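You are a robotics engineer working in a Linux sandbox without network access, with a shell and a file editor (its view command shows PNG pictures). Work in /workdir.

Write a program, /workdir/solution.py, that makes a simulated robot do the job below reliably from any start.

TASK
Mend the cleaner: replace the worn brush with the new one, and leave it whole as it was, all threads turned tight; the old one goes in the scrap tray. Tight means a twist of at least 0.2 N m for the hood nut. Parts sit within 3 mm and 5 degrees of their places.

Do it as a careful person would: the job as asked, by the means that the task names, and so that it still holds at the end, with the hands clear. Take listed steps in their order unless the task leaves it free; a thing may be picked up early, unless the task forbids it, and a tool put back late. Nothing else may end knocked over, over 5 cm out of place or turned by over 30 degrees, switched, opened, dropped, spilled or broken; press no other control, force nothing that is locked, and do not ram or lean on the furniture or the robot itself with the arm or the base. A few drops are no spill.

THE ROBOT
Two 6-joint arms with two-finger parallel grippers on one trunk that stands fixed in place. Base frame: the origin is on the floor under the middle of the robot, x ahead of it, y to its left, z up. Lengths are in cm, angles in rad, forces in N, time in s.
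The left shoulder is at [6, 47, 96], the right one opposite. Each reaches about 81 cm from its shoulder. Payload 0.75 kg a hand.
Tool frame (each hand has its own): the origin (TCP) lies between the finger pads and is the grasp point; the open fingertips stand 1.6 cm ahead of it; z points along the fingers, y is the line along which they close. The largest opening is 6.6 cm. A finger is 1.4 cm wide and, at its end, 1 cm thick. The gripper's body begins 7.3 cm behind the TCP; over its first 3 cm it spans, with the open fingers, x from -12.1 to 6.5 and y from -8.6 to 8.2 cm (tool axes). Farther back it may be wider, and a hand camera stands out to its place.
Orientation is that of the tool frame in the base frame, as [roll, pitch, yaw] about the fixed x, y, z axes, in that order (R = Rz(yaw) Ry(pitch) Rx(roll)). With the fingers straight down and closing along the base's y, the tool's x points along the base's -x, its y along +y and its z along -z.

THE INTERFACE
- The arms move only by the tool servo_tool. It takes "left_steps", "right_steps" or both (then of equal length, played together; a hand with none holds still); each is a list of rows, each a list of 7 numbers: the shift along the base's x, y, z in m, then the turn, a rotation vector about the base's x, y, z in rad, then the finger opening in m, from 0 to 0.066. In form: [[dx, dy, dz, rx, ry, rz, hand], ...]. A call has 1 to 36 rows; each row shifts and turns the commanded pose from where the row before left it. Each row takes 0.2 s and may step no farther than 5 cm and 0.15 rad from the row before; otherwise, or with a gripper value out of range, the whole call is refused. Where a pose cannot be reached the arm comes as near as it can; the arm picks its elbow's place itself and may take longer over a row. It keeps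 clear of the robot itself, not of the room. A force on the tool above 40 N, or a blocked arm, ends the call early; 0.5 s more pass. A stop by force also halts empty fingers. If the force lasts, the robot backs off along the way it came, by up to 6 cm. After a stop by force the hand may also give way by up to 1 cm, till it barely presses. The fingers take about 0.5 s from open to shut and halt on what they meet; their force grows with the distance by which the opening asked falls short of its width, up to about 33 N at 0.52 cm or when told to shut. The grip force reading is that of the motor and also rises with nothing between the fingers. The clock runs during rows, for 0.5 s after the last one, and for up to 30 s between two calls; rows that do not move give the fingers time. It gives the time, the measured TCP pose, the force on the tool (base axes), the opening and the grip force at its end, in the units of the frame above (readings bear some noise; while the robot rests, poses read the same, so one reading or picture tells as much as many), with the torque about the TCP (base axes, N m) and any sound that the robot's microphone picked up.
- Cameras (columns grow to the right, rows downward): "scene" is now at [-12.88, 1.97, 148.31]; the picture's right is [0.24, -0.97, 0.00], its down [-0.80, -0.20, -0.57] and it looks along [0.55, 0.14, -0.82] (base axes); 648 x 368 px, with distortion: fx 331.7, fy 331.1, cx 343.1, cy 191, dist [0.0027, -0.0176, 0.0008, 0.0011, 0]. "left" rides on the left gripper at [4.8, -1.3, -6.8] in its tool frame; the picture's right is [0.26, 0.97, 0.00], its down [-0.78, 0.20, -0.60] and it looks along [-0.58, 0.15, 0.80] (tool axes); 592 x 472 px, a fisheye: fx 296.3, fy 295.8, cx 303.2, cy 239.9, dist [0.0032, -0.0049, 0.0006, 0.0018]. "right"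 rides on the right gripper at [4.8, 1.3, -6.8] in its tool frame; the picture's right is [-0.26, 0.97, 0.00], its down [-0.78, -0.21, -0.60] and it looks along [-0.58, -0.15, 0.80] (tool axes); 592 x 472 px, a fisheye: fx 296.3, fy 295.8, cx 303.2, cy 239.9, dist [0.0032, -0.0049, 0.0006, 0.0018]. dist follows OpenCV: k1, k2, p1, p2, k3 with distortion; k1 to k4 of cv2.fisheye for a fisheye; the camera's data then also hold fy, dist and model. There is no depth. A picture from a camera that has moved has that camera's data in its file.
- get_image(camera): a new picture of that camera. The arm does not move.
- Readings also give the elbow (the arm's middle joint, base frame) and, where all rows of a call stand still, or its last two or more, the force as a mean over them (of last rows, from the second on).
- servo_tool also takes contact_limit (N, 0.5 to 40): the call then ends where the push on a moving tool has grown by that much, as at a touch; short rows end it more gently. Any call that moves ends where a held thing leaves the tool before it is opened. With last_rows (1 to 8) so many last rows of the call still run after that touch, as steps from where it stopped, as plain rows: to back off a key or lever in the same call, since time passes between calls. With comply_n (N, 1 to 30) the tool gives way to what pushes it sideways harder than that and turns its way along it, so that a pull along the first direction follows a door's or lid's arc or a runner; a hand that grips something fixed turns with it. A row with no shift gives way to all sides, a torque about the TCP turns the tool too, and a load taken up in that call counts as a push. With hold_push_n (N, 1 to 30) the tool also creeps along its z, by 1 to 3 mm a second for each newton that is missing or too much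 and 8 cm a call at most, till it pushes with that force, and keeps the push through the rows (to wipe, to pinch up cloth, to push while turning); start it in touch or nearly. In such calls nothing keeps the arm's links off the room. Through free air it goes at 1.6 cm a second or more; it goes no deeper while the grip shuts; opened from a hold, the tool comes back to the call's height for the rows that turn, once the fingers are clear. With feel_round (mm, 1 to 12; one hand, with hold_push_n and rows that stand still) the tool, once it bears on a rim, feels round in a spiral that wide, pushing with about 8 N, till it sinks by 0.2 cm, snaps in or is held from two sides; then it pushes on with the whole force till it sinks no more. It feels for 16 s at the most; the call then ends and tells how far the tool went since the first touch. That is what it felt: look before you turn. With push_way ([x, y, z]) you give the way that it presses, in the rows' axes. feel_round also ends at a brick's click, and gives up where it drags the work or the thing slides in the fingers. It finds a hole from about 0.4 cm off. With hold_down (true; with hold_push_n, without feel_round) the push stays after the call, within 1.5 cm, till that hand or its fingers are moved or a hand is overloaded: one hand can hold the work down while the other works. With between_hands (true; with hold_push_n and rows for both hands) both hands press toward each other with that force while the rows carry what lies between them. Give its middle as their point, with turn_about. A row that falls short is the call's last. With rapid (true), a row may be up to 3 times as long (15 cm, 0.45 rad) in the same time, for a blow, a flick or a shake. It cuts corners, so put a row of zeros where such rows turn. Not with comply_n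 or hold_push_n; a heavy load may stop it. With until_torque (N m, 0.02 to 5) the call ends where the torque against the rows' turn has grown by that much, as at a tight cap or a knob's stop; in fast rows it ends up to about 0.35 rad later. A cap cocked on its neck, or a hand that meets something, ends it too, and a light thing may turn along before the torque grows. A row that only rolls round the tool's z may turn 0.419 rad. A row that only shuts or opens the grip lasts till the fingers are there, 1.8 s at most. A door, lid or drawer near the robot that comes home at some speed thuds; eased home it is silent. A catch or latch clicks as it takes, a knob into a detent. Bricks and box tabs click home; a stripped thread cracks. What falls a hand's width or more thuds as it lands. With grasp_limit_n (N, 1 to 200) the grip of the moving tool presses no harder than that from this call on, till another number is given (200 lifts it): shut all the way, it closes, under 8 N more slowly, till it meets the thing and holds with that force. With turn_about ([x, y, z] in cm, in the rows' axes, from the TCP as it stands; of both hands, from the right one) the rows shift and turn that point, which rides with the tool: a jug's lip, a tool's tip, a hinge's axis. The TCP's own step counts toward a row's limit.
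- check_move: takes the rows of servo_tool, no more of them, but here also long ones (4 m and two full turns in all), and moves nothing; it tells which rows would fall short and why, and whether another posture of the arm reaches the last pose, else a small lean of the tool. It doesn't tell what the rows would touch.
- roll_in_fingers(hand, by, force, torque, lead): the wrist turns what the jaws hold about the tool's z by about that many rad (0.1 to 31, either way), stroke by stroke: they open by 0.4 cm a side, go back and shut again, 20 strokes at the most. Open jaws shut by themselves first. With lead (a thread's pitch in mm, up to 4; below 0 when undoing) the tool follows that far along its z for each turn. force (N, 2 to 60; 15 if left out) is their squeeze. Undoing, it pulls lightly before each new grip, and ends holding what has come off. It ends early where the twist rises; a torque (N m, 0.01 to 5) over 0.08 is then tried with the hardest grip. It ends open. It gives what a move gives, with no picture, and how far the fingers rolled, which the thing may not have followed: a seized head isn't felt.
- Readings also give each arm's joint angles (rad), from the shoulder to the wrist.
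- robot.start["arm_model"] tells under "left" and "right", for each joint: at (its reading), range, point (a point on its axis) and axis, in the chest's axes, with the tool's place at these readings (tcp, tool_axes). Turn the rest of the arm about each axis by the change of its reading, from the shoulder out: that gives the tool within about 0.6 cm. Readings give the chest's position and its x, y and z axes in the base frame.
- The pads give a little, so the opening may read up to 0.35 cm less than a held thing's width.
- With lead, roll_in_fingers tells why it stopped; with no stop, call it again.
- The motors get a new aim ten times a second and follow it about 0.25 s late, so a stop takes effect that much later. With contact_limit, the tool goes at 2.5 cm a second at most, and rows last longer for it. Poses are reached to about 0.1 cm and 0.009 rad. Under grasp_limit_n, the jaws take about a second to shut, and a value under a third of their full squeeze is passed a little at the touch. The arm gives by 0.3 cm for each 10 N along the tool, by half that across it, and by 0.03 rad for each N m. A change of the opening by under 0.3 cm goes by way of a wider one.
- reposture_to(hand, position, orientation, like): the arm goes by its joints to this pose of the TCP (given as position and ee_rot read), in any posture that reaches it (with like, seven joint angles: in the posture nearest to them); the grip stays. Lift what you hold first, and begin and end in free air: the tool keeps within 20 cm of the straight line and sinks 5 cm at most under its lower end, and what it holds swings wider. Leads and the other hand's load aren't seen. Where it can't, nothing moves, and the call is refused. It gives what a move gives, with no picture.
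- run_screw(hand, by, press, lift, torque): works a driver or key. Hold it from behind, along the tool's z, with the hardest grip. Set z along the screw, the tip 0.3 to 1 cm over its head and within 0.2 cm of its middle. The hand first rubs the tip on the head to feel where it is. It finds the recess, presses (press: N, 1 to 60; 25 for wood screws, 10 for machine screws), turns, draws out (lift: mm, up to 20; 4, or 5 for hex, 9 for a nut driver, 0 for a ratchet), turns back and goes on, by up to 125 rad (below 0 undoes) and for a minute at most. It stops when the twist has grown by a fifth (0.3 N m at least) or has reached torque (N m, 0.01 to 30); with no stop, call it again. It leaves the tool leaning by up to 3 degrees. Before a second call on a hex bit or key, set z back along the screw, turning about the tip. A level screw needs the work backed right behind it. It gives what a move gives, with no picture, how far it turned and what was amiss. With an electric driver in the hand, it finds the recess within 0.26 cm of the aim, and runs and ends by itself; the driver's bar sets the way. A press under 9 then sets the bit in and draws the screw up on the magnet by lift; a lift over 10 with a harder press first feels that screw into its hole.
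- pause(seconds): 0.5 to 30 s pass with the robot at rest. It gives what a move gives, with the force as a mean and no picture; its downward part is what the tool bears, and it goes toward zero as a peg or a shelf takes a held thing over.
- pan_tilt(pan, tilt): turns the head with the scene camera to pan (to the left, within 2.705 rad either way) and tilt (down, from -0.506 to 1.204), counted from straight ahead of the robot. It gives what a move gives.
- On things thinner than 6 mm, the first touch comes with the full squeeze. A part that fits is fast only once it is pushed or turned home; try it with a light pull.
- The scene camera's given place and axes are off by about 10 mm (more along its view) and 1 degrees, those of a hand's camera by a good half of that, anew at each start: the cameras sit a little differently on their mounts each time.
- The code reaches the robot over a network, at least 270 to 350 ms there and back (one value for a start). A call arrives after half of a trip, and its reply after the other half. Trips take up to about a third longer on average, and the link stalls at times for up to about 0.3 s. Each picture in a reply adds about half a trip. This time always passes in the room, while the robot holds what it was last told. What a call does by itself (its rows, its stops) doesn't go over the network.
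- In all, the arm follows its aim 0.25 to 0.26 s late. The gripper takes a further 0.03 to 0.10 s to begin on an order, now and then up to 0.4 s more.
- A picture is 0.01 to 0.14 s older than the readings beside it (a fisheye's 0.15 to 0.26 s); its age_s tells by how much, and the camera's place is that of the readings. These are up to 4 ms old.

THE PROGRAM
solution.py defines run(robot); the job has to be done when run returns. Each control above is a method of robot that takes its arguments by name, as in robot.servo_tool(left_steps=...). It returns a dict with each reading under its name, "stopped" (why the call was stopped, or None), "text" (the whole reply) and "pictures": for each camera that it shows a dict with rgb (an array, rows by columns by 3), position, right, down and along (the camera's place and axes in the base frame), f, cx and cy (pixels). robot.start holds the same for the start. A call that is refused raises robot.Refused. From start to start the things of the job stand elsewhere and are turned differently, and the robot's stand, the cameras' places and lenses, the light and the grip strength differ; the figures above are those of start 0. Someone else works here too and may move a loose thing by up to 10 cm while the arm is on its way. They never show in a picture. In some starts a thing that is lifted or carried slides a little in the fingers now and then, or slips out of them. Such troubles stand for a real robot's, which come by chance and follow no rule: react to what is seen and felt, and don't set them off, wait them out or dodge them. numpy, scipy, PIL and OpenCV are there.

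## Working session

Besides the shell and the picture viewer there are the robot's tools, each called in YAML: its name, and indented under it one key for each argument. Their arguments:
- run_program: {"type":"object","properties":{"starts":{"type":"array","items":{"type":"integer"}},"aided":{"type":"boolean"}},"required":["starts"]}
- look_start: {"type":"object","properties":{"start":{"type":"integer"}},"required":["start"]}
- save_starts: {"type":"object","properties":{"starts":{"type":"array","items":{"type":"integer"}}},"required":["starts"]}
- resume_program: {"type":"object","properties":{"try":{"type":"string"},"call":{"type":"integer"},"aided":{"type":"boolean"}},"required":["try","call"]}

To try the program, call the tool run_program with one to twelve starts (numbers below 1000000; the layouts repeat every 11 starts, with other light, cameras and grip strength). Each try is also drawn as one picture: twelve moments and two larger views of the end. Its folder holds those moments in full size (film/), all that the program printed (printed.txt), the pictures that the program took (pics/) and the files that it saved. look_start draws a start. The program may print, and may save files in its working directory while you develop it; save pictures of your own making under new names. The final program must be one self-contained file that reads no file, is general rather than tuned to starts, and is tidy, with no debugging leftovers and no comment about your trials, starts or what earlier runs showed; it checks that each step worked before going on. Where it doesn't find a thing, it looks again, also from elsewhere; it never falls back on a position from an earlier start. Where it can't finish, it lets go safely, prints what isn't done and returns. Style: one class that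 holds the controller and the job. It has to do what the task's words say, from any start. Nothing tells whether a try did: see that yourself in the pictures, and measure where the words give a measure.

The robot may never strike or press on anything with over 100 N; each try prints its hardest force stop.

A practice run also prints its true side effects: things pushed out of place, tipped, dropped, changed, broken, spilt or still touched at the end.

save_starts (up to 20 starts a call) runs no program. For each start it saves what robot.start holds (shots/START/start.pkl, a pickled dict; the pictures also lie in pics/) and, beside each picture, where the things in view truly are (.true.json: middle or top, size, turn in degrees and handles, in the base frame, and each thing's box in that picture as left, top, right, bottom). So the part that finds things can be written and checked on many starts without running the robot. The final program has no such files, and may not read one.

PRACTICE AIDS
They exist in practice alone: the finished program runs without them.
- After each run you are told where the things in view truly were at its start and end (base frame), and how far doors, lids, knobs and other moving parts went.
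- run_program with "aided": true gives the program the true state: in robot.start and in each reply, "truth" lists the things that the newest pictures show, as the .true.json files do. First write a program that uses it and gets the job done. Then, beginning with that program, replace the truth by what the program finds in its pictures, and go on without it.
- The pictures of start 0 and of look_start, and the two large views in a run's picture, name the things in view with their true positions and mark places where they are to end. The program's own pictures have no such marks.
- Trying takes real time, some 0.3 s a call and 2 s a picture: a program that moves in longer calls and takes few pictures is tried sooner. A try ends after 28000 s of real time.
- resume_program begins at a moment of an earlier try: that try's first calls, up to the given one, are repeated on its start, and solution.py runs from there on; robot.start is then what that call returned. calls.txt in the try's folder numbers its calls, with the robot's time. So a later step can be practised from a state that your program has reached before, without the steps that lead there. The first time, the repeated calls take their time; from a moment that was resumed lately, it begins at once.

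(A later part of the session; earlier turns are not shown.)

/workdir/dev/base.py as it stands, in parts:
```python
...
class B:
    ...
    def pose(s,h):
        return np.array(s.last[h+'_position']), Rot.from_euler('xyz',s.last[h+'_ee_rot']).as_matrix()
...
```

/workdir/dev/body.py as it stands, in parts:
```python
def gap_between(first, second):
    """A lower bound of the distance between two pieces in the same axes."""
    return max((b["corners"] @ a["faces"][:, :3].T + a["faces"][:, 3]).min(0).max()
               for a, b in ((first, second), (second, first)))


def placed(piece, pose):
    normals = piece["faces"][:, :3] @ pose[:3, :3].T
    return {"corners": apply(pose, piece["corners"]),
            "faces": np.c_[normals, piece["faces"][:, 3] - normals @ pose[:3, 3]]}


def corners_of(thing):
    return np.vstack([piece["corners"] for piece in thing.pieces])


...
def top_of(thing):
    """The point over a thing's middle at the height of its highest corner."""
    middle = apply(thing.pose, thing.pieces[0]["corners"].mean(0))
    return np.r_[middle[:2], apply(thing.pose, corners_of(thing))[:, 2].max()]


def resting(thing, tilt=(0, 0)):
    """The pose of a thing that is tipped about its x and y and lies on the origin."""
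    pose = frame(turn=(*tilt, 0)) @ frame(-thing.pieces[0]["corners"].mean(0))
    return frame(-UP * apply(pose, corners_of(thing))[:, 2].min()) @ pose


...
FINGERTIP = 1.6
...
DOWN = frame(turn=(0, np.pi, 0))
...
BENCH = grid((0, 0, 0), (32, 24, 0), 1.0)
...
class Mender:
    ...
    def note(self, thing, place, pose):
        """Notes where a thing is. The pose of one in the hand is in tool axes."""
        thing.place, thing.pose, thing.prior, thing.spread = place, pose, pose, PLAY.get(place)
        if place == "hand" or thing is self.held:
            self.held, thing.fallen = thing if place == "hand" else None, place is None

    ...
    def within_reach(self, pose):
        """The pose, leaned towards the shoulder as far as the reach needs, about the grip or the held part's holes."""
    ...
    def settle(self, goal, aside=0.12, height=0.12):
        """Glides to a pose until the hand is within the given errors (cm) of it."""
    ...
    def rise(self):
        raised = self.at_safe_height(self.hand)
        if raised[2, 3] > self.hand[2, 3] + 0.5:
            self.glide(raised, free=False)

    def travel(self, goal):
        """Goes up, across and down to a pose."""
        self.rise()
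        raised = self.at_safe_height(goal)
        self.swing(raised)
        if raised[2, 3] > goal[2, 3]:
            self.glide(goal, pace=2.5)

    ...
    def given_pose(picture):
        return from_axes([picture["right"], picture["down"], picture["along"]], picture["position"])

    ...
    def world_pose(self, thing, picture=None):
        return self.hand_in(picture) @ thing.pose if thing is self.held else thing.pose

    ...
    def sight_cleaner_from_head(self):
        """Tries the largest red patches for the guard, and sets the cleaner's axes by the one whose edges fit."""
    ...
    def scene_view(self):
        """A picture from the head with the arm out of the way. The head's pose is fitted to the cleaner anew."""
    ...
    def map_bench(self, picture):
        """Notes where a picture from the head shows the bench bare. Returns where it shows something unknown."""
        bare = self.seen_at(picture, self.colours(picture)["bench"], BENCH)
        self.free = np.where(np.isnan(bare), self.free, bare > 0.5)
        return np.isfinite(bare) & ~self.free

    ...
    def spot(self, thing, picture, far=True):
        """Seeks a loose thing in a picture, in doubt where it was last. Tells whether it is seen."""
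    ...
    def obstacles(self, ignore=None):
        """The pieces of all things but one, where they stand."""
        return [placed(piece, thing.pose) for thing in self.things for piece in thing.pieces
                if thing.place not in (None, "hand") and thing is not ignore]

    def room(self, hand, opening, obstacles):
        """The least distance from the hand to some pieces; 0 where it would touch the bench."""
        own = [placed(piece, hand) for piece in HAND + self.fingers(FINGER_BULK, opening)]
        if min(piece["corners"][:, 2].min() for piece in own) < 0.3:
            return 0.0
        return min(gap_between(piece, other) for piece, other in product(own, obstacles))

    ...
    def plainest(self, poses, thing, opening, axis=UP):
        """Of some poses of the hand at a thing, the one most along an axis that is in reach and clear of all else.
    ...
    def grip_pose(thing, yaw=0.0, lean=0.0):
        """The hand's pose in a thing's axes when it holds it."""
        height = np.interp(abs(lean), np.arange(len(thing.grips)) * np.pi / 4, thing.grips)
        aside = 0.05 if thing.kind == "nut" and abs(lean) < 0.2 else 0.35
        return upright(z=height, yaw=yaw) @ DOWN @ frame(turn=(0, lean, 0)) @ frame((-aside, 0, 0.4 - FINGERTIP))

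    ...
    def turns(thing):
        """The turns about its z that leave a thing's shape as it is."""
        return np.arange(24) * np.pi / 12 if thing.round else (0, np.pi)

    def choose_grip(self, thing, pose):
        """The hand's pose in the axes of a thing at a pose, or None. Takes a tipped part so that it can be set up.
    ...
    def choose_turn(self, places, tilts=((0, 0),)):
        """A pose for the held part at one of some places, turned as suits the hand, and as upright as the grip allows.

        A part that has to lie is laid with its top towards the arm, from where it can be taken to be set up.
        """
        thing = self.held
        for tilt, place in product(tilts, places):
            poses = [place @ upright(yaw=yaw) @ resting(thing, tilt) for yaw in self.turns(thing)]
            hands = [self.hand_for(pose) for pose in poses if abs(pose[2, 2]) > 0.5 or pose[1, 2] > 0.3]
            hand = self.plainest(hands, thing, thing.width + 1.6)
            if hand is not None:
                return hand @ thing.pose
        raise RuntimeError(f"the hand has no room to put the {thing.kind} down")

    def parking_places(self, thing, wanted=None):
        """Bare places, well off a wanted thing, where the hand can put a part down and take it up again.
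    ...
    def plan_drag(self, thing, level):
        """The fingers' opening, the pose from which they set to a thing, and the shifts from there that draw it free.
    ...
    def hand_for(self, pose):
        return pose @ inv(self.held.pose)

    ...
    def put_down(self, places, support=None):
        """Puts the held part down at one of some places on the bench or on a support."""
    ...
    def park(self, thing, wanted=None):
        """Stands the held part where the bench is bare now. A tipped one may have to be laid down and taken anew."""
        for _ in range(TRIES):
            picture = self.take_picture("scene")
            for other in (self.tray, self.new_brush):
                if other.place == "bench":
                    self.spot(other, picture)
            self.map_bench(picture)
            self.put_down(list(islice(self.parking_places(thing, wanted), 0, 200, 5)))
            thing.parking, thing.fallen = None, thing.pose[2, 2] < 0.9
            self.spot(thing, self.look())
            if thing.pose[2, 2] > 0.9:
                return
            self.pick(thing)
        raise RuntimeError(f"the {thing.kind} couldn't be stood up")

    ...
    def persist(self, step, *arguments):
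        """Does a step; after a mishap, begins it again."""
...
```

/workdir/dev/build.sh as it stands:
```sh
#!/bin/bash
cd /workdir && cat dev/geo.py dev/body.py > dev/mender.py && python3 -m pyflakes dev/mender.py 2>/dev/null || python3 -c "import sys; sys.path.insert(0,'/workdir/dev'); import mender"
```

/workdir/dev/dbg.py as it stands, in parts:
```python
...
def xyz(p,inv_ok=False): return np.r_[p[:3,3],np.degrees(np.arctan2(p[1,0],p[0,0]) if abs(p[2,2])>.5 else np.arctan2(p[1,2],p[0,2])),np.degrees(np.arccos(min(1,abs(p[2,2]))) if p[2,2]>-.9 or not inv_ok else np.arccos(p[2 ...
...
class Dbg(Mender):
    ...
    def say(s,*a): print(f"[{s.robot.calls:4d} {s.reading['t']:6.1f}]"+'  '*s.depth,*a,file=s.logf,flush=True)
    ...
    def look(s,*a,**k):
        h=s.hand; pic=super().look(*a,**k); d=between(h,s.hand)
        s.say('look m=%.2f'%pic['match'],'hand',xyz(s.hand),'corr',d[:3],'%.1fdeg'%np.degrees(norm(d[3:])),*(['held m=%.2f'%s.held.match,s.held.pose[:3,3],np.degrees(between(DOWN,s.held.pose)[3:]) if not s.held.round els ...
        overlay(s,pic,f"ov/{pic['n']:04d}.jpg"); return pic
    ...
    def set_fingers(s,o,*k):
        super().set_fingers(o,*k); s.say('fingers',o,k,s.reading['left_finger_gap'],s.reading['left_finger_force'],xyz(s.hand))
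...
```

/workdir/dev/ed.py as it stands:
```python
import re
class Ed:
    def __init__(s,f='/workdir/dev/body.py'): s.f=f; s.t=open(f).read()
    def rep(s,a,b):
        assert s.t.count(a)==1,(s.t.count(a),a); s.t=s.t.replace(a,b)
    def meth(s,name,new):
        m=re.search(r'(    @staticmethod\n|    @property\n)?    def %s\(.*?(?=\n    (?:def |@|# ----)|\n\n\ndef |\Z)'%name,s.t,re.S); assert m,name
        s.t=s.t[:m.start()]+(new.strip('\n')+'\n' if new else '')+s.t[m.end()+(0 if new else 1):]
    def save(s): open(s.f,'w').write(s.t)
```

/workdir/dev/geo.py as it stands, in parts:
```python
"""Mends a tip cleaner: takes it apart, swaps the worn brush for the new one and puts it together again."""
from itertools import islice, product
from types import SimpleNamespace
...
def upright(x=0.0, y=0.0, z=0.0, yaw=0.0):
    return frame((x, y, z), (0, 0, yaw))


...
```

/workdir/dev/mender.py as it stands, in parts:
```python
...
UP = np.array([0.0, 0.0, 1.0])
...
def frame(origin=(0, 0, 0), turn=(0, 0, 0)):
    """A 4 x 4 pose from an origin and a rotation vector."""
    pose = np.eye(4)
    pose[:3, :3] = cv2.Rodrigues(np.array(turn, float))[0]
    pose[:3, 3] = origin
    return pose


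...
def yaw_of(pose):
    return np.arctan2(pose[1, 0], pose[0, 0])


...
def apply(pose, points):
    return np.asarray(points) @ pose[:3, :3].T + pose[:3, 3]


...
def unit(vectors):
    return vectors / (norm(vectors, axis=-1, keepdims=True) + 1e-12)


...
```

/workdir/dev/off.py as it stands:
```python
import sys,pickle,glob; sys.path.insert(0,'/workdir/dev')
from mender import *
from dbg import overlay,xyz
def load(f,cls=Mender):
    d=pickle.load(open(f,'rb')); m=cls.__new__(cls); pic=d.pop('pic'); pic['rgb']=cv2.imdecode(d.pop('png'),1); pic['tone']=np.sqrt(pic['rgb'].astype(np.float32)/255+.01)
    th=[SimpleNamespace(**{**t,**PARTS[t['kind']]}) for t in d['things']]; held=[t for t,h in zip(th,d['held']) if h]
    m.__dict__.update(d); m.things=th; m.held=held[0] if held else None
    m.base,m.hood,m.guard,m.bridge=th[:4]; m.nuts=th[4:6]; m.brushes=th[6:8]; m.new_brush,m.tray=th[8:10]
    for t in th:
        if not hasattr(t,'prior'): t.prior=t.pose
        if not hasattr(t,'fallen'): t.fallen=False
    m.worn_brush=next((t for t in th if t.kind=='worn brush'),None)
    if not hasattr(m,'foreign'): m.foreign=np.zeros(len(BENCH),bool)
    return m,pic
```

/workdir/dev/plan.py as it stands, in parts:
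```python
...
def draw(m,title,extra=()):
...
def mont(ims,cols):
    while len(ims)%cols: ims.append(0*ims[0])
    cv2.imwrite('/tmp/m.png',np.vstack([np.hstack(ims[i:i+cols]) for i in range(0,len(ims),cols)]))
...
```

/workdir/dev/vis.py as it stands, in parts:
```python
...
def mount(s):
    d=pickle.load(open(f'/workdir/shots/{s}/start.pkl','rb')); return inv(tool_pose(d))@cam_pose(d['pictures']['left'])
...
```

```bash
cd /workdir/dev; cat > t_park.py <<'EOF'
import os; os.environ['OMP_NUM_THREADS']='1'
import time
from plan import *
ims=[]
for r in sys.argv[1:]:
    fs=[f for f in sorted(glob.glob(f'/workdir/runs/{r}/ov/*.pkl'))[:20] if pickle.load(open(f,'rb'))['pic']['model']!='fisheye']
    m,pic=load(fs[0]); m.free=np.zeros(len(BENCH),bool)
    pic['pose']=m.given_pose(pic); m.take_picture=lambda c:pic
    assert m.sight_cleaner_from_head(); free=m.free
    m,pic=load(fs[1]); m.free=free; m.travel=lambda g:0; m.take_picture=lambda c:pic
    for t in m.things: t.parking=None
    pic=m.scene_view()
    for t in (m.tray,m.new_brush): m.spot(t,pic) or print('not seen',t.kind)
    m.foreign=m.map_bench(pic); t0=time.time()
    for t in (m.hood,m.guard,m.bridge,*m.nuts): t.parking=next(m.parking_places(t),None)
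    t1=time.time(); plans=[t.parking for t in m.things]
    for t in (*m.nuts,m.guard,m.hood,m.bridge):
        m.note(t,'hand',inv(m.grip_pose(t)))
        pl=list(islice(m.parking_places(t),0,200,5)); pose=m.choose_turn(pl)
        m.note(t,'bench',pose); t.parking=None
    print(r,'%.1f %.1f'%(t1-t0,time.time()-t1),[xyz(t.pose)[[0,1]].round().tolist() for t in m.things[1:6]],'grips',[m.choose_grip(t,t.pose) is not None for t in (m.new_brush,m.bridge,m.hood,m.guard,*m.nuts)])
    for t,p in zip(m.things,plans): t.parking=p
    ims.append(draw(m,r))
mont(ims,3)
EOF
python3 t_park.py 026_start11{2,3,4,5,6,7,8,9} 026_start12{0,1,2} 029_start137
```

```text
026_start112 0.4 13.7 [[-0.0, 10.0], [-17.0, 9.0], [18.0, 9.0], [11.0, 14.0], [15.0, 4.0]] grips [True, True, True, True, True, True]
026_start113 0.3 10.6 [[-8.0, 11.0], [15.0, 12.0], [18.0, 6.0], [3.0, 15.0], [-19.0, 11.0]] grips [True, True, True, True, True, True]
026_start114 0.4 87.8 [[6.0, 12.0], [20.0, 5.0], [-12.0, 16.0], [17.0, 11.0], [22.0, 11.0]] grips [True, True, True, True, True, True]
026_start115 0.5 53.2 [[-0.0, 10.0], [17.0, 15.0], [-12.0, 16.0], [16.0, 3.0], [21.0, 9.0]] grips [True, True, True, True, True, True]
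not seen brush
026_start116 0.3 5.6 [[-0.0, 10.0], [17.0, 13.0], [24.0, 2.0], [18.0, 2.0], [-11.0, 16.0]] grips [True, True, True, True, True, True]
not seen brush
026_start117 0.5 83.9 [[-4.0, 15.0], [17.0, 8.0], [19.0, 14.0], [-22.0, 9.0], [-15.0, 15.0]] grips [True, True, True, True, True, True]
026_start118 0.3 7.6 [[1.0, 10.0], [18.0, 9.0], [-16.0, 15.0], [-17.0, 9.0], [16.0, 3.0]] grips [True, True, True, True, True, True]
026_start119 0.6 12.6 [[-0.0, 10.0], [17.0, 15.0], [-12.0, 16.0], [11.0, 9.0], [17.0, 2.0]] grips [True, True, True, True, True, True]
026_start120 0.3 17.9 [[2.0, 10.0], [-15.0, 12.0], [19.0, 9.0], [15.0, 4.0], [25.0, 14.0]] grips [True, True, True, True, True, True]
026_start121 0.4 8.4 [[-0.0, 10.0], [17.0, 6.0], [-12.0, 16.0], [23.0, 13.0], [27.0, 12.0]] grips [True, True, True, True, True, True]Traceback (most recent call last):
  File "/workdir/dev/t_park.py", line 7, in <module>
    m,pic=load(fs[0]); m.free=np.zeros(len(BENCH),bool)
               ~~^^^
IndexError: list index out of range
```

View /tmp/m.png

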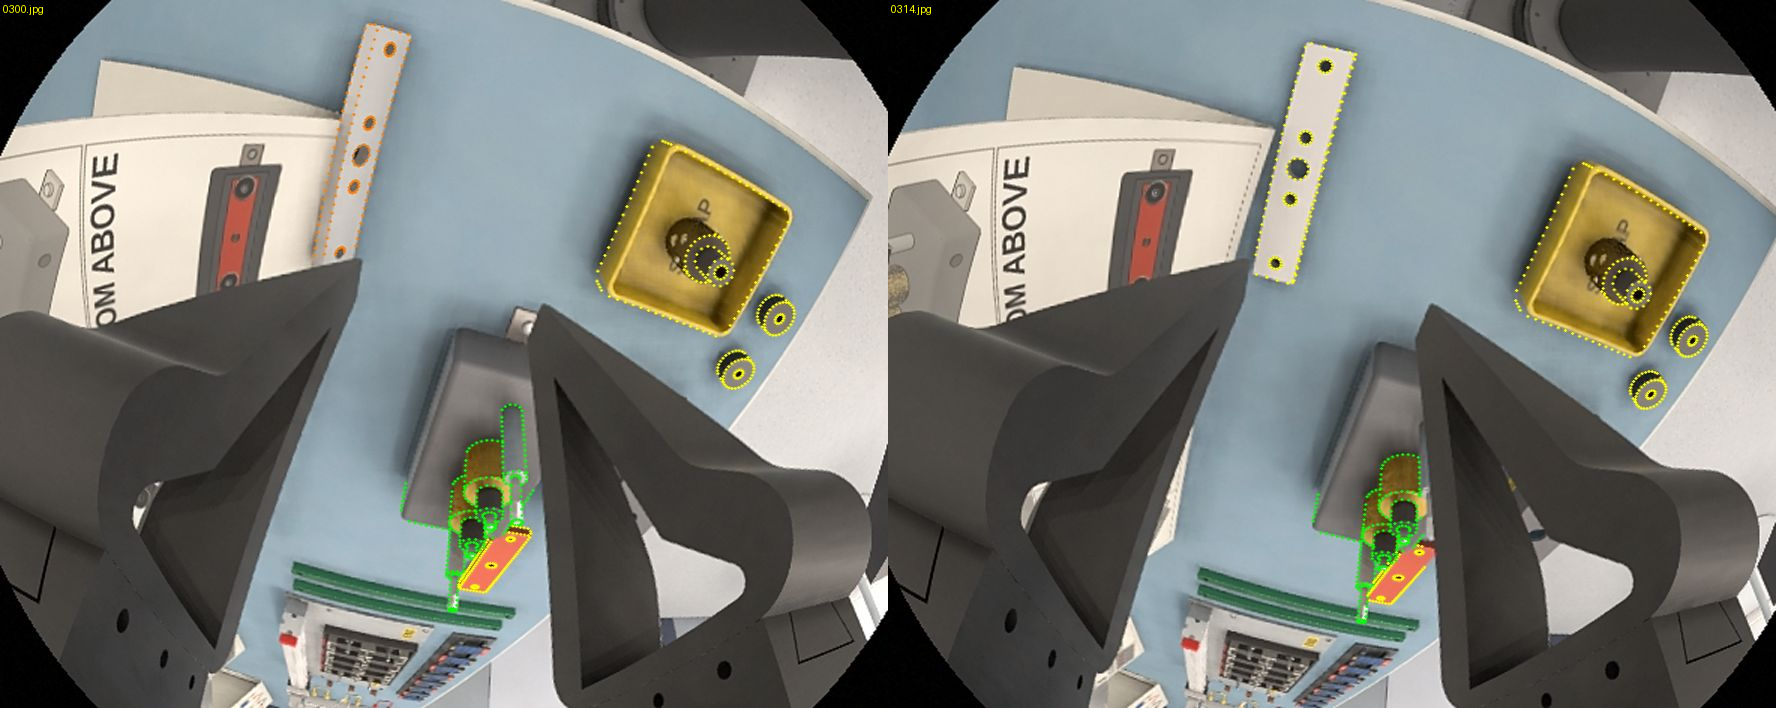

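```bash
cd /workdir/dev; cat > /tmp/e1.py <<'EOF'
import sys; sys.path.insert(0,'/workdir/dev')
from ed import Ed
e=Ed()
e.rep('''        for tilt, place in product(tilts, places):
            poses = [place @ upright(yaw=yaw) @ resting(thing, tilt) for yaw in self.turns(thing)]
            hands = [self.hand_for(pose) for pose in poses if abs(pose[2, 2]) > 0.5 or pose[1, 2] > 0.3]
            hand = self.plainest(hands, thing, thing.width + 1.6)
            if hand is not None:
                return hand @ thing.pose
''','''        for tilt, spots in zip(tilts, tee(places, len(tilts))):
            for place in spots:
                poses = [place @ upright(yaw=yaw) @ resting(thing, tilt) for yaw in self.turns(thing)]
                hands = [self.hand_for(pose) for pose in poses if abs(pose[2, 2]) > 0.5 or pose[1, 2] > 0.3]
                hand = self.plainest(hands, thing, thing.width + 1.6)
                if hand is not None:
                    return hand @ thing.pose
''')
e.rep('self.put_down(list(islice(self.parking_places(thing, wanted), 0, 200, 5)))','self.put_down(islice(self.parking_places(thing, wanted), 0, 200, 5))')
e.save()
e=Ed('/workdir/dev/geo.py'); e.rep('import islice, product','import islice, product, tee'); e.save()
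EOF
python3 /tmp/e1.py; ./build.sh; sed -i 's/pl=list(islice(m.parking_places(t),0,200,5))/pl=islice(m.parking_places(t),0,200,5)/' t_park.py;  python3 t_park.py 026_start11{2,3,4,5,6,7,8,9} 026_start12{0,1} 029_start122 029_start137
```

```text
026_start112 0.2 0.4 [[-0.0, 10.0], [-17.0, 9.0], [18.0, 9.0], [11.0, 14.0], [15.0, 4.0]] grips [True, True, True, True, True, True]
026_start113 0.3 0.4 [[-8.0, 11.0], [15.0, 12.0], [18.0, 6.0], [3.0, 15.0], [-19.0, 11.0]] grips [True, True, True, True, True, True]
026_start114 0.3 0.4 [[6.0, 12.0], [20.0, 5.0], [-12.0, 16.0], [17.0, 11.0], [22.0, 11.0]] grips [True, True, True, True, True, True]
026_start115 0.6 0.5 [[-0.0, 10.0], [17.0, 15.0], [-12.0, 16.0], [16.0, 3.0], [21.0, 9.0]] grips [True, True, True, True, True, True]
not seen brush
026_start116 0.5 0.5 [[-0.0, 10.0], [17.0, 13.0], [24.0, 2.0], [18.0, 2.0], [-11.0, 16.0]] grips [True, True, True, True, True, True]
not seen brush
026_start117 0.5 0.7 [[-4.0, 15.0], [17.0, 8.0], [19.0, 14.0], [-22.0, 9.0], [-15.0, 15.0]] grips [True, True, True, True, True, True]
026_start118 0.4 0.6 [[1.0, 10.0], [18.0, 9.0], [-16.0, 15.0], [-17.0, 9.0], [16.0, 3.0]] grips [True, True, True, True, True, True]
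026_start119 0.6 0.6 [[-0.0, 10.0], [17.0, 15.0], [-12.0, 16.0], [11.0, 9.0], [17.0, 2.0]] grips [True, True, True, True, True, True]
026_start120 0.6 1.1 [[2.0, 10.0], [-15.0, 12.0], [19.0, 9.0], [15.0, 4.0], [25.0, 14.0]] grips [True, True, True, True, True, True]
026_start121 0.7 0.9 [[-0.0, 10.0], [17.0, 6.0], [-12.0, 16.0], [23.0, 13.0], [27.0, 12.0]] grips [True, True, True, True, True, True]
not seen brush
029_start122 0.4 0.4 [[8.0, 13.0], [19.0, 6.0], [-9.0, 15.0], [19.0, 12.0], [24.0, 12.0]] grips [True, True, True, True, True, True]
not seen brush
029_start137 0.7 0.8 [[-0.0, 10.0], [17.0, 15.0], [-12.0, 16.0], [21.0, 8.0], [26.0, 9.0]] grips [True, True, True, True, True, True]
```

View /tmp/m.png

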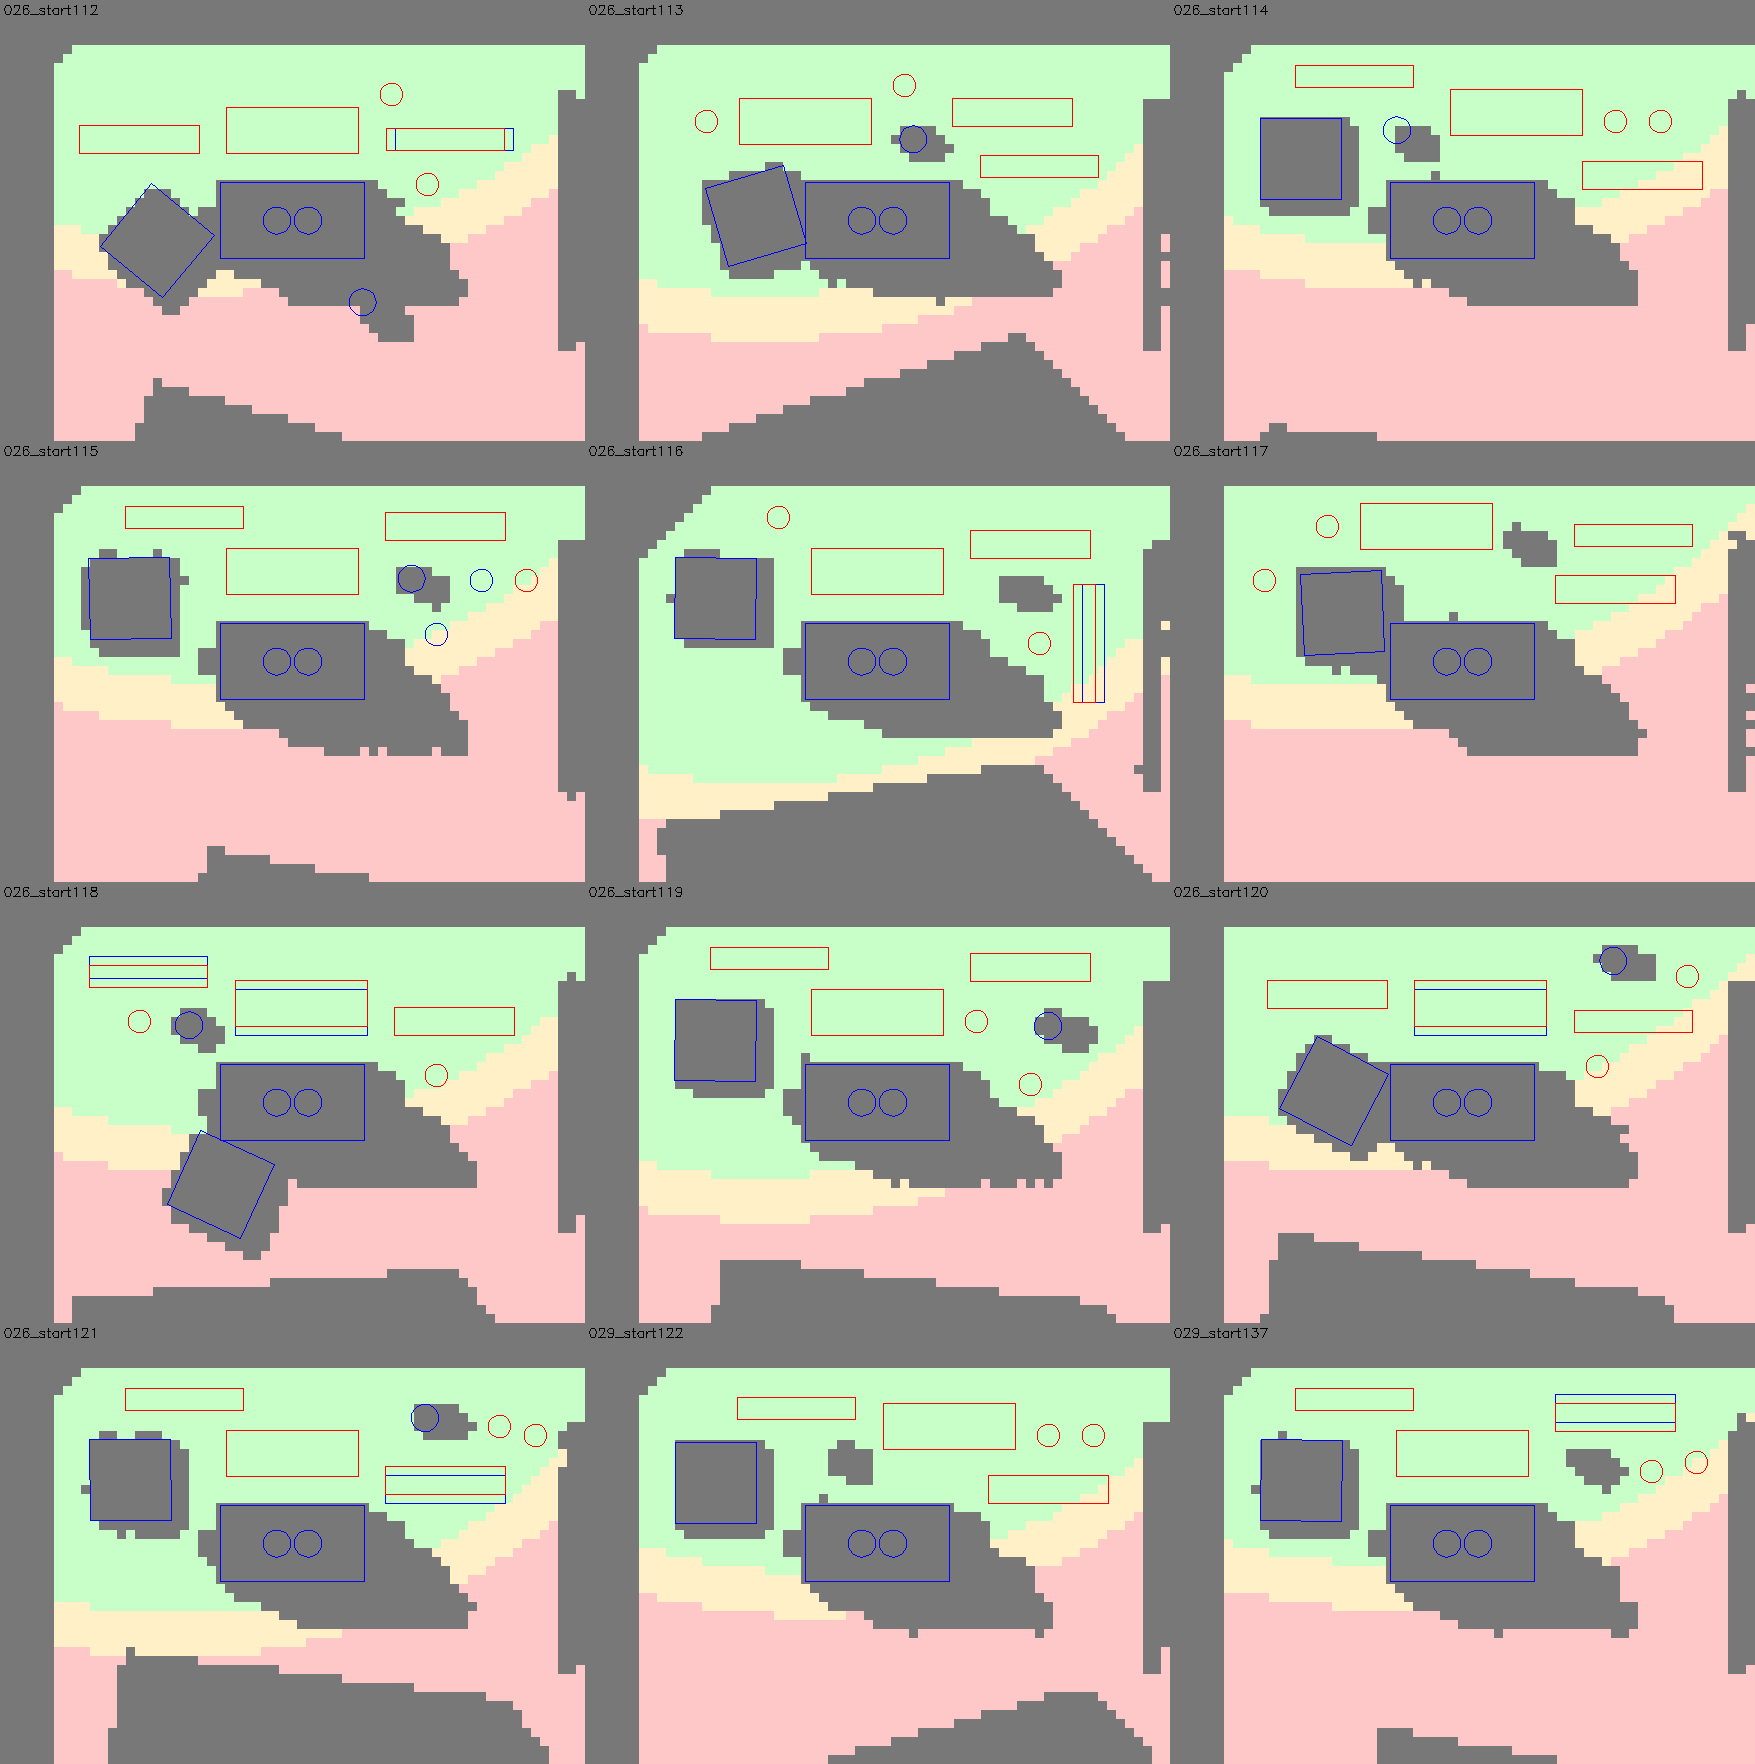

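```bash
cd /workdir/dev; cat > t_drag.py <<'EOF'
import os; os.environ['OMP_NUM_THREADS']='1'
import time
from off import *
np.set_printoptions(precision=2,suppress=True,linewidth=200)
def test(m,t,pose=None):
    if pose is not None: m.note(t,'bench',pose)
    t0=time.time(); g=m.choose_grip(t,t.pose)
    if g is not None: print(t.kind,xyz(t.pose),'grip',xyz(m.within_reach(t.pose@g)),'room %.2f'%m.room(m.within_reach(t.pose@g),t.width+1.6,m.obstacles(t))); return
    top=top_of(t); level=t.pose if t.round else upright(*top[:2],0,yaw_of(t.pose))
    try:
        o,touch,press,shift=m.plan_drag(t,level); print(t.kind,xyz(t.pose),'DRAG open %.1f'%o,xyz(m.within_reach(touch)),press,shift,'%.1fs'%(time.time()-t0))
    except RuntimeError as e: print(t.kind,xyz(t.pose),'FAIL','%.1fs'%(time.time()-t0))
m,pic=load('/workdir/runs/029_start132/ov/0302.pkl'); test(m,m.bridge)
m,pic=load('/workdir/runs/029_start132/ov/0316.pkl'); test(m,m.bridge)
for p in [(-17,-9,0,0),(-17,-11,0,.4),(-17,-11,0,-.4),(0,-8,0,0),(0,-6,0,0.1),(18,-5,0,0),(20,-10,0,0),(18,-2,0,.5),(0,5.6,0,0),(-17,1.3,0,0),(12,0,0,1.57),(10,-7,0,.3)]: test(m,m.bridge,upright(*p))
m,pic=load('/workdir/runs/029_start110/ov/0303.pkl'); test(m,m.bridge)
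m,pic=load('/workdir/runs/029_start110/ov/0344.pkl')
for p in [(0,6.85,0,0),(3,6.85,0,0),(5.6,6.85,0,0),(-3.8,7.26,0,.09),(0,7.5,0,0),(0,-7,0,0),(0,-9,0,0),(-8,14,0,0),(-6,11,0,.3)]: test(m,m.hood,upright(*p))
EOF
python3 t_drag.py
```

```text
bridge [-16.74 -12.27   0.94  -1.45  59.83] DRAG open 5.3 [-16.73 -11.83   4.1   88.55  17.19] [-0.   -0.   -2.95] [0.12 4.7  0.  ] 1.5s
bridge [-16.82 -11.17  -0.02  -0.19   0.12] DRAG open 5.3 [-16.82 -13.69   1.81  89.83  21.84] [0. 0. 0.] [0.01 3.2  0.  ] 0.3s
bridge [-17.  -9.   0.   0.   0.] grip [-16.64  -8.85   1.74 179.97   7.31] room 4.03
bridge [-17.   -11.     0.    22.92   0.  ] grip [-16.99 -10.86   1.9   22.8   20.24] room 2.86
bridge [-17.   -11.     0.   -22.92   0.  ] DRAG open 5.3 [-18.02 -13.32   1.82  67.01  21.64] [0. 0. 0.] [1.25 2.95 0.  ] 0.3s
bridge [ 0. -8.  0.  0.  0.] FAIL 2.8s
bridge [ 0.   -6.    0.    5.73  0.  ] FAIL 2.1s
bridge [18. -5.  0.  0.  0.] DRAG open 5.3 [18.   -7.94  1.75 90.   34.38] [0. 0. 0.] [0. 4. 0.] 0.6s
bridge [ 20. -10.   0.   0.   0.] FAIL 5.1s
bridge [18.   -2.    0.   28.65  0.  ] FAIL 2.5s
bridge [0.  5.6 0.  0.  0. ] FAIL 0.9s
bridge [-17.    1.3   0.    0.    0. ] DRAG open 5.3 [-17.     0.45   2.21  90.    17.19] [-0.  -0.  -1.3] [-0.  -4.7 -0. ] 1.2s
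bridge [12.    0.    0.   89.95  0.  ] FAIL 0.4s
bridge [10.   -7.    0.   17.19  0.  ] FAIL 2.0s
bridge [-20.14  -0.53  -0.05   0.73   0.08] FAIL 0.5s
hood [0.   6.85 0.   0.   0.  ] grip [  0.35   6.85   6.4  180.     8.59] room 0.43
hood [3.   6.85 0.   0.   0.  ] grip [  3.35   6.85   6.4  180.     8.59] room 0.43
hood [5.6  6.85 0.   0.   0.  ] grip [  6.7    6.85   6.26 180.    24.4 ] room 0.47
hood [-3.8   7.26  0.    5.16  0.  ] grip [  -3.45    7.29    6.4  -174.84    8.59] room 0.57
hood [0.  7.5 0.  0.  0. ] grip [  0.35   7.5    6.4  180.     8.59] room 1.07
hood [ 0. -7.  0.  0.  0.] FAIL 9.8s
hood [ 0. -9.  0.  0.  0.] grip [   0.34   -8.94    6.39 -179.9    11.3 ] room 0.46
hood [-8. 14.  0.  0.  0.] grip [ -7.65  14.     5.6  180.     0.  ] room 3.19
hood [-6.   11.    0.   17.19  0.  ] grip [  -5.67   11.1     5.6  -162.81    0.  ] room 1.52
```

```bash
cd /workdir/dev; cat > /tmp/e1.py <<'EOF'
import sys; sys.path.insert(0,'/workdir/dev')
from ed import Ed
e=Ed()
e.meth('drag_shifts','''
    def drag_shifts(self, thing, level):
        """Shifts over the bare bench that take a loose thing to where, lying level, it can be gripped; short ones first.

        The hood would tip over unless it is pushed along its length.
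        """
        obstacles = self.obstacles(thing)
        turns = (0, 6) if thing is self.hood else (3, -3, 2, 4, -2, -4, 0, 6, 1, 5, -1, -5)
        for distance, turn in product(range(2, 17, 2), turns):
            way = upright(yaw=yaw_of(level) + turn * np.pi / 6)[:3, 0]
            path = [placed(thing.pieces[0], frame(step * way) @ thing.pose) for step in range(1, distance + 2)]
            if (min(gap_between(piece, other) for piece, other in product(path, obstacles)) > -0.2
                    and not self.foreign[KDTree(BENCH).query(path[-1]["corners"])[1]].any()):
                end = frame(distance * way) @ level
                grip = self.choose_grip(thing, end)
                if grip is not None and self.room(self.within_reach(end @ grip), thing.width + 1.6, obstacles) > 0.55:
                    yield distance * way
''')
e.meth('plan_drag','''
    def plan_drag(self, thing, level):
        """The fingers' opening, the pose from which they set to a thing, and their shifts: to press and to draw.

        They reach behind it or, where there is no room, press on its top.
        """
        def touches(point, way):
            return [upright(*point, np.arctan2(way[1], way[0]) + yaw) @ DOWN @ frame(turn=(0, lean, 0))
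                    @ frame((-0.4, 0, -FINGERTIP)) for yaw, lean in product((0, np.pi), (0, -0.3, 0.3, -0.6, 0.6))]

        top, shifts = top_of(thing), list(islice(self.drag_shifts(thing, level), 8))
        corners, sides = apply(thing.pose, corners_of(thing)) - top, np.r_[level[:3, :2].T, -level[:3, :2].T]
        for shift, gap in product(shifts, (1.5, 2.3, 3.1)):
            way = unit(shift) if thing.round else sides[np.argmax(sides @ shift)]
            opening = 0.4 * np.ptp(corners @ np.cross(UP, way))
            touch = self.plainest(touches(np.r_[top[:2], 0.2] + ((corners @ way).min() - gap) * way, way), None, opening)
            if touch is not None:
                end = self.within_reach(frame(gap * way + shift) @ touch)
                if self.room(end, opening, self.obstacles(thing)) > 0.1:
                    return opening, touch, (gap - 0.8) * way, shift + 0.7 * unit(shift)
        opening, height = 0.4 * np.ptp(corners_of(thing)[:, 0]), apply(level, corners_of(thing))[:, 2].max()
        touch = self.plainest(touches(top, level[:3, 1]), thing, opening)
        if not shifts or touch is None or height > 3.1:
            raise RuntimeError(f"the hand has no room at the {thing.kind}")
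        return opening, touch, UP * (height - top[2] - 1.3), shifts[0] + 0.7 * unit(shifts[0])
''')
e.rep('''        for goal in (press, press + shift, shift - unit(shift) + over + 2 * UP):
''','''        for goal in (np.zeros(3), press, press + shift, shift + over + 2 * UP):
''')
e.save()
EOF
python3 /tmp/e1.py; ./build.sh; python3 t_drag.py | head -16
```

```text
bridge [-16.74 -12.27   0.94  -1.45  59.83] DRAG open 0.8 [-25.17 -11.34   1.74  -1.92  17.98] [ 0.7  -0.02  0.  ] [5.89 3.2  0.  ] 2.5s
bridge [-16.82 -11.17  -0.02  -0.19   0.12] DRAG open 5.3 [-16.82 -13.69   1.81  89.83  21.84] [0.  0.7 0. ] [0.01 2.7  0.  ] 1.4s
bridge [-17.  -9.   0.   0.   0.] grip [-16.64  -8.85   1.74 179.97   7.31] room 4.03
bridge [-17.   -11.     0.    22.92   0.  ] grip [-16.99 -10.86   1.9   22.8   20.24] room 2.86
bridge [-17.   -11.     0.   -22.92   0.  ] DRAG open 5.3 [-18.02 -13.32   1.82  67.01  21.64] [0.27 0.64 0.  ] [1.05 2.49 0.  ] 0.7s
bridge [ 0. -8.  0.  0.  0.] FAIL 4.5s
bridge [ 0.   -6.    0.    5.73  0.  ] FAIL 4.2s
bridge [18. -5.  0.  0.  0.] DRAG open 5.3 [18.   -7.94  1.75 90.   34.38] [0.  1.5 0. ] [0.  2.7 0. ] 8.7s
bridge [ 20. -10.   0.   0.   0.] FAIL 12.1s
bridge [18.   -2.    0.   28.65  0.  ] DRAG open 5.3 [ 19.31  -4.4    1.74 118.62  18.15] [-0.34  0.61  0.  ] [-2.31  1.4   0.  ] 6.1s
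bridge [0.  5.6 0.  0.  0. ] FAIL 1.4s
bridge [-17.    1.3   0.    0.    0. ] DRAG open 5.3 [-17.     0.45   2.21  90.    17.19] [-0.  -0.  -1.3] [ 0.  -4.7  0. ] 2.1s
bridge [12.    0.    0.   89.95  0.  ] FAIL 0.8s
bridge [10.   -7.    0.   17.19  0.  ] FAIL 4.3s
bridge [-20.14  -0.53  -0.05   0.73   0.08] DRAG open 5.3 [-20.14  -0.93   2.36  90.73   0.  ] [-0.   -0.   -1.26] [ 1.38 -2.32  0.  ] 1.8s
hood [0.   6.85 0.   0.   0.  ] grip [  0.35   6.85   6.4  180.     8.59] room 0.43
```

```bash
cd /workdir/dev; cat > x_scen.py <<'EOF'
from dbg import *
def release(m,t,pose,lean=0.0,height=None):
    hand=m.hand_for(pose)
    if lean: hand=frame(hand[:3,3],(lean,0,0))@frame(-hand[:3,3])@hand
    for h in np.arange(height or 0.5,12,0.5):
        g=m.within_reach(frame(UP*h)@hand)
        if m.room(g,t.width+1.6,m.obstacles(t))>0.4 and apply(g@t.pose,corners_of(t))[:,2].min()>0.2: break
    m.travel(frame(UP*3)@g); m.look(); m.settle(g,.2,.3); m.say('RELEASE',t.kind,xyz(m.world_pose(t)))
    m.set_fingers(t.width+1.6); m.note(t,None,m.world_pose(t)); m.rise()
def awkward(m,t,rng):
    obs=m.obstacles(t); edge=BENCH[m.free,1].max()
    for _ in range(150):
        a=rng.uniform(0,2*np.pi); d=rng.uniform(4,12)
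        p=upright(t.pose[0,3]+d*np.cos(a),t.pose[1,3]+d*np.sin(a),0,yaw_of(t.pose)+rng.uniform(-.2,.2))
        own=placed(t.pieces[0],p); c=own['corners']
        if min(gap_between(own,o) for o in obs)<0.4 or c[:,1].max()>edge-2 or c[:,0].max()>27 or c[:,0].min()<-25 or m.foreign[KDTree(BENCH).query(c)[1]].any(): continue
        g=m.choose_grip(t,p)
        if g is None or (t is m.hood and g[2,3]>6): return p
def go(m):
    steps=m.steps()
    for s in steps[:7]: m.persist(*s[1:])
    rng=np.random.default_rng(int(abs(m.mount[0,3]*1e6)))
    order=list(rng.permutation(['bridge','guard','hood','nut','brush']))
    for name in order:
        t={'nut':m.nuts[0],'brush':m.new_brush}.get(name) or getattr(m,name)
        m.say('== scenario',name)
        try:
            if t.round:
                p=t.pose.copy(); m.persist(m.pick,t)
                p=m.choose_turn(islice(m.parking_places(t),0,200,5))
                release(m,t,p,lean=-0.9 if name=='brush' else -1.0,height=2.0)
            else:
                p=awkward(m,t,rng)
                if p is None: m.say('SCEN none',name); continue
                m.persist(m.pick,t); release(m,t,p)
            n=m.robot.calls; m.persist(m.bring,t,m.park); m.say('SCEN ok',name,m.robot.calls-n); print('scen ok',name,m.robot.calls-n)
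        except (RuntimeError,m.robot.Refused) as e:
            m.say('SCEN FAIL',name,e); print('scen FAIL',name,e); m.persist(m.recover)
    m.persist(m.withdraw)
EOF
echo '{"truth":1,"exp":"x_scen"}' > cfg.json; cat ../solution.py
```

```text
import sys
sys.path.insert(0, '/workdir/dev')
from dbg import run
```

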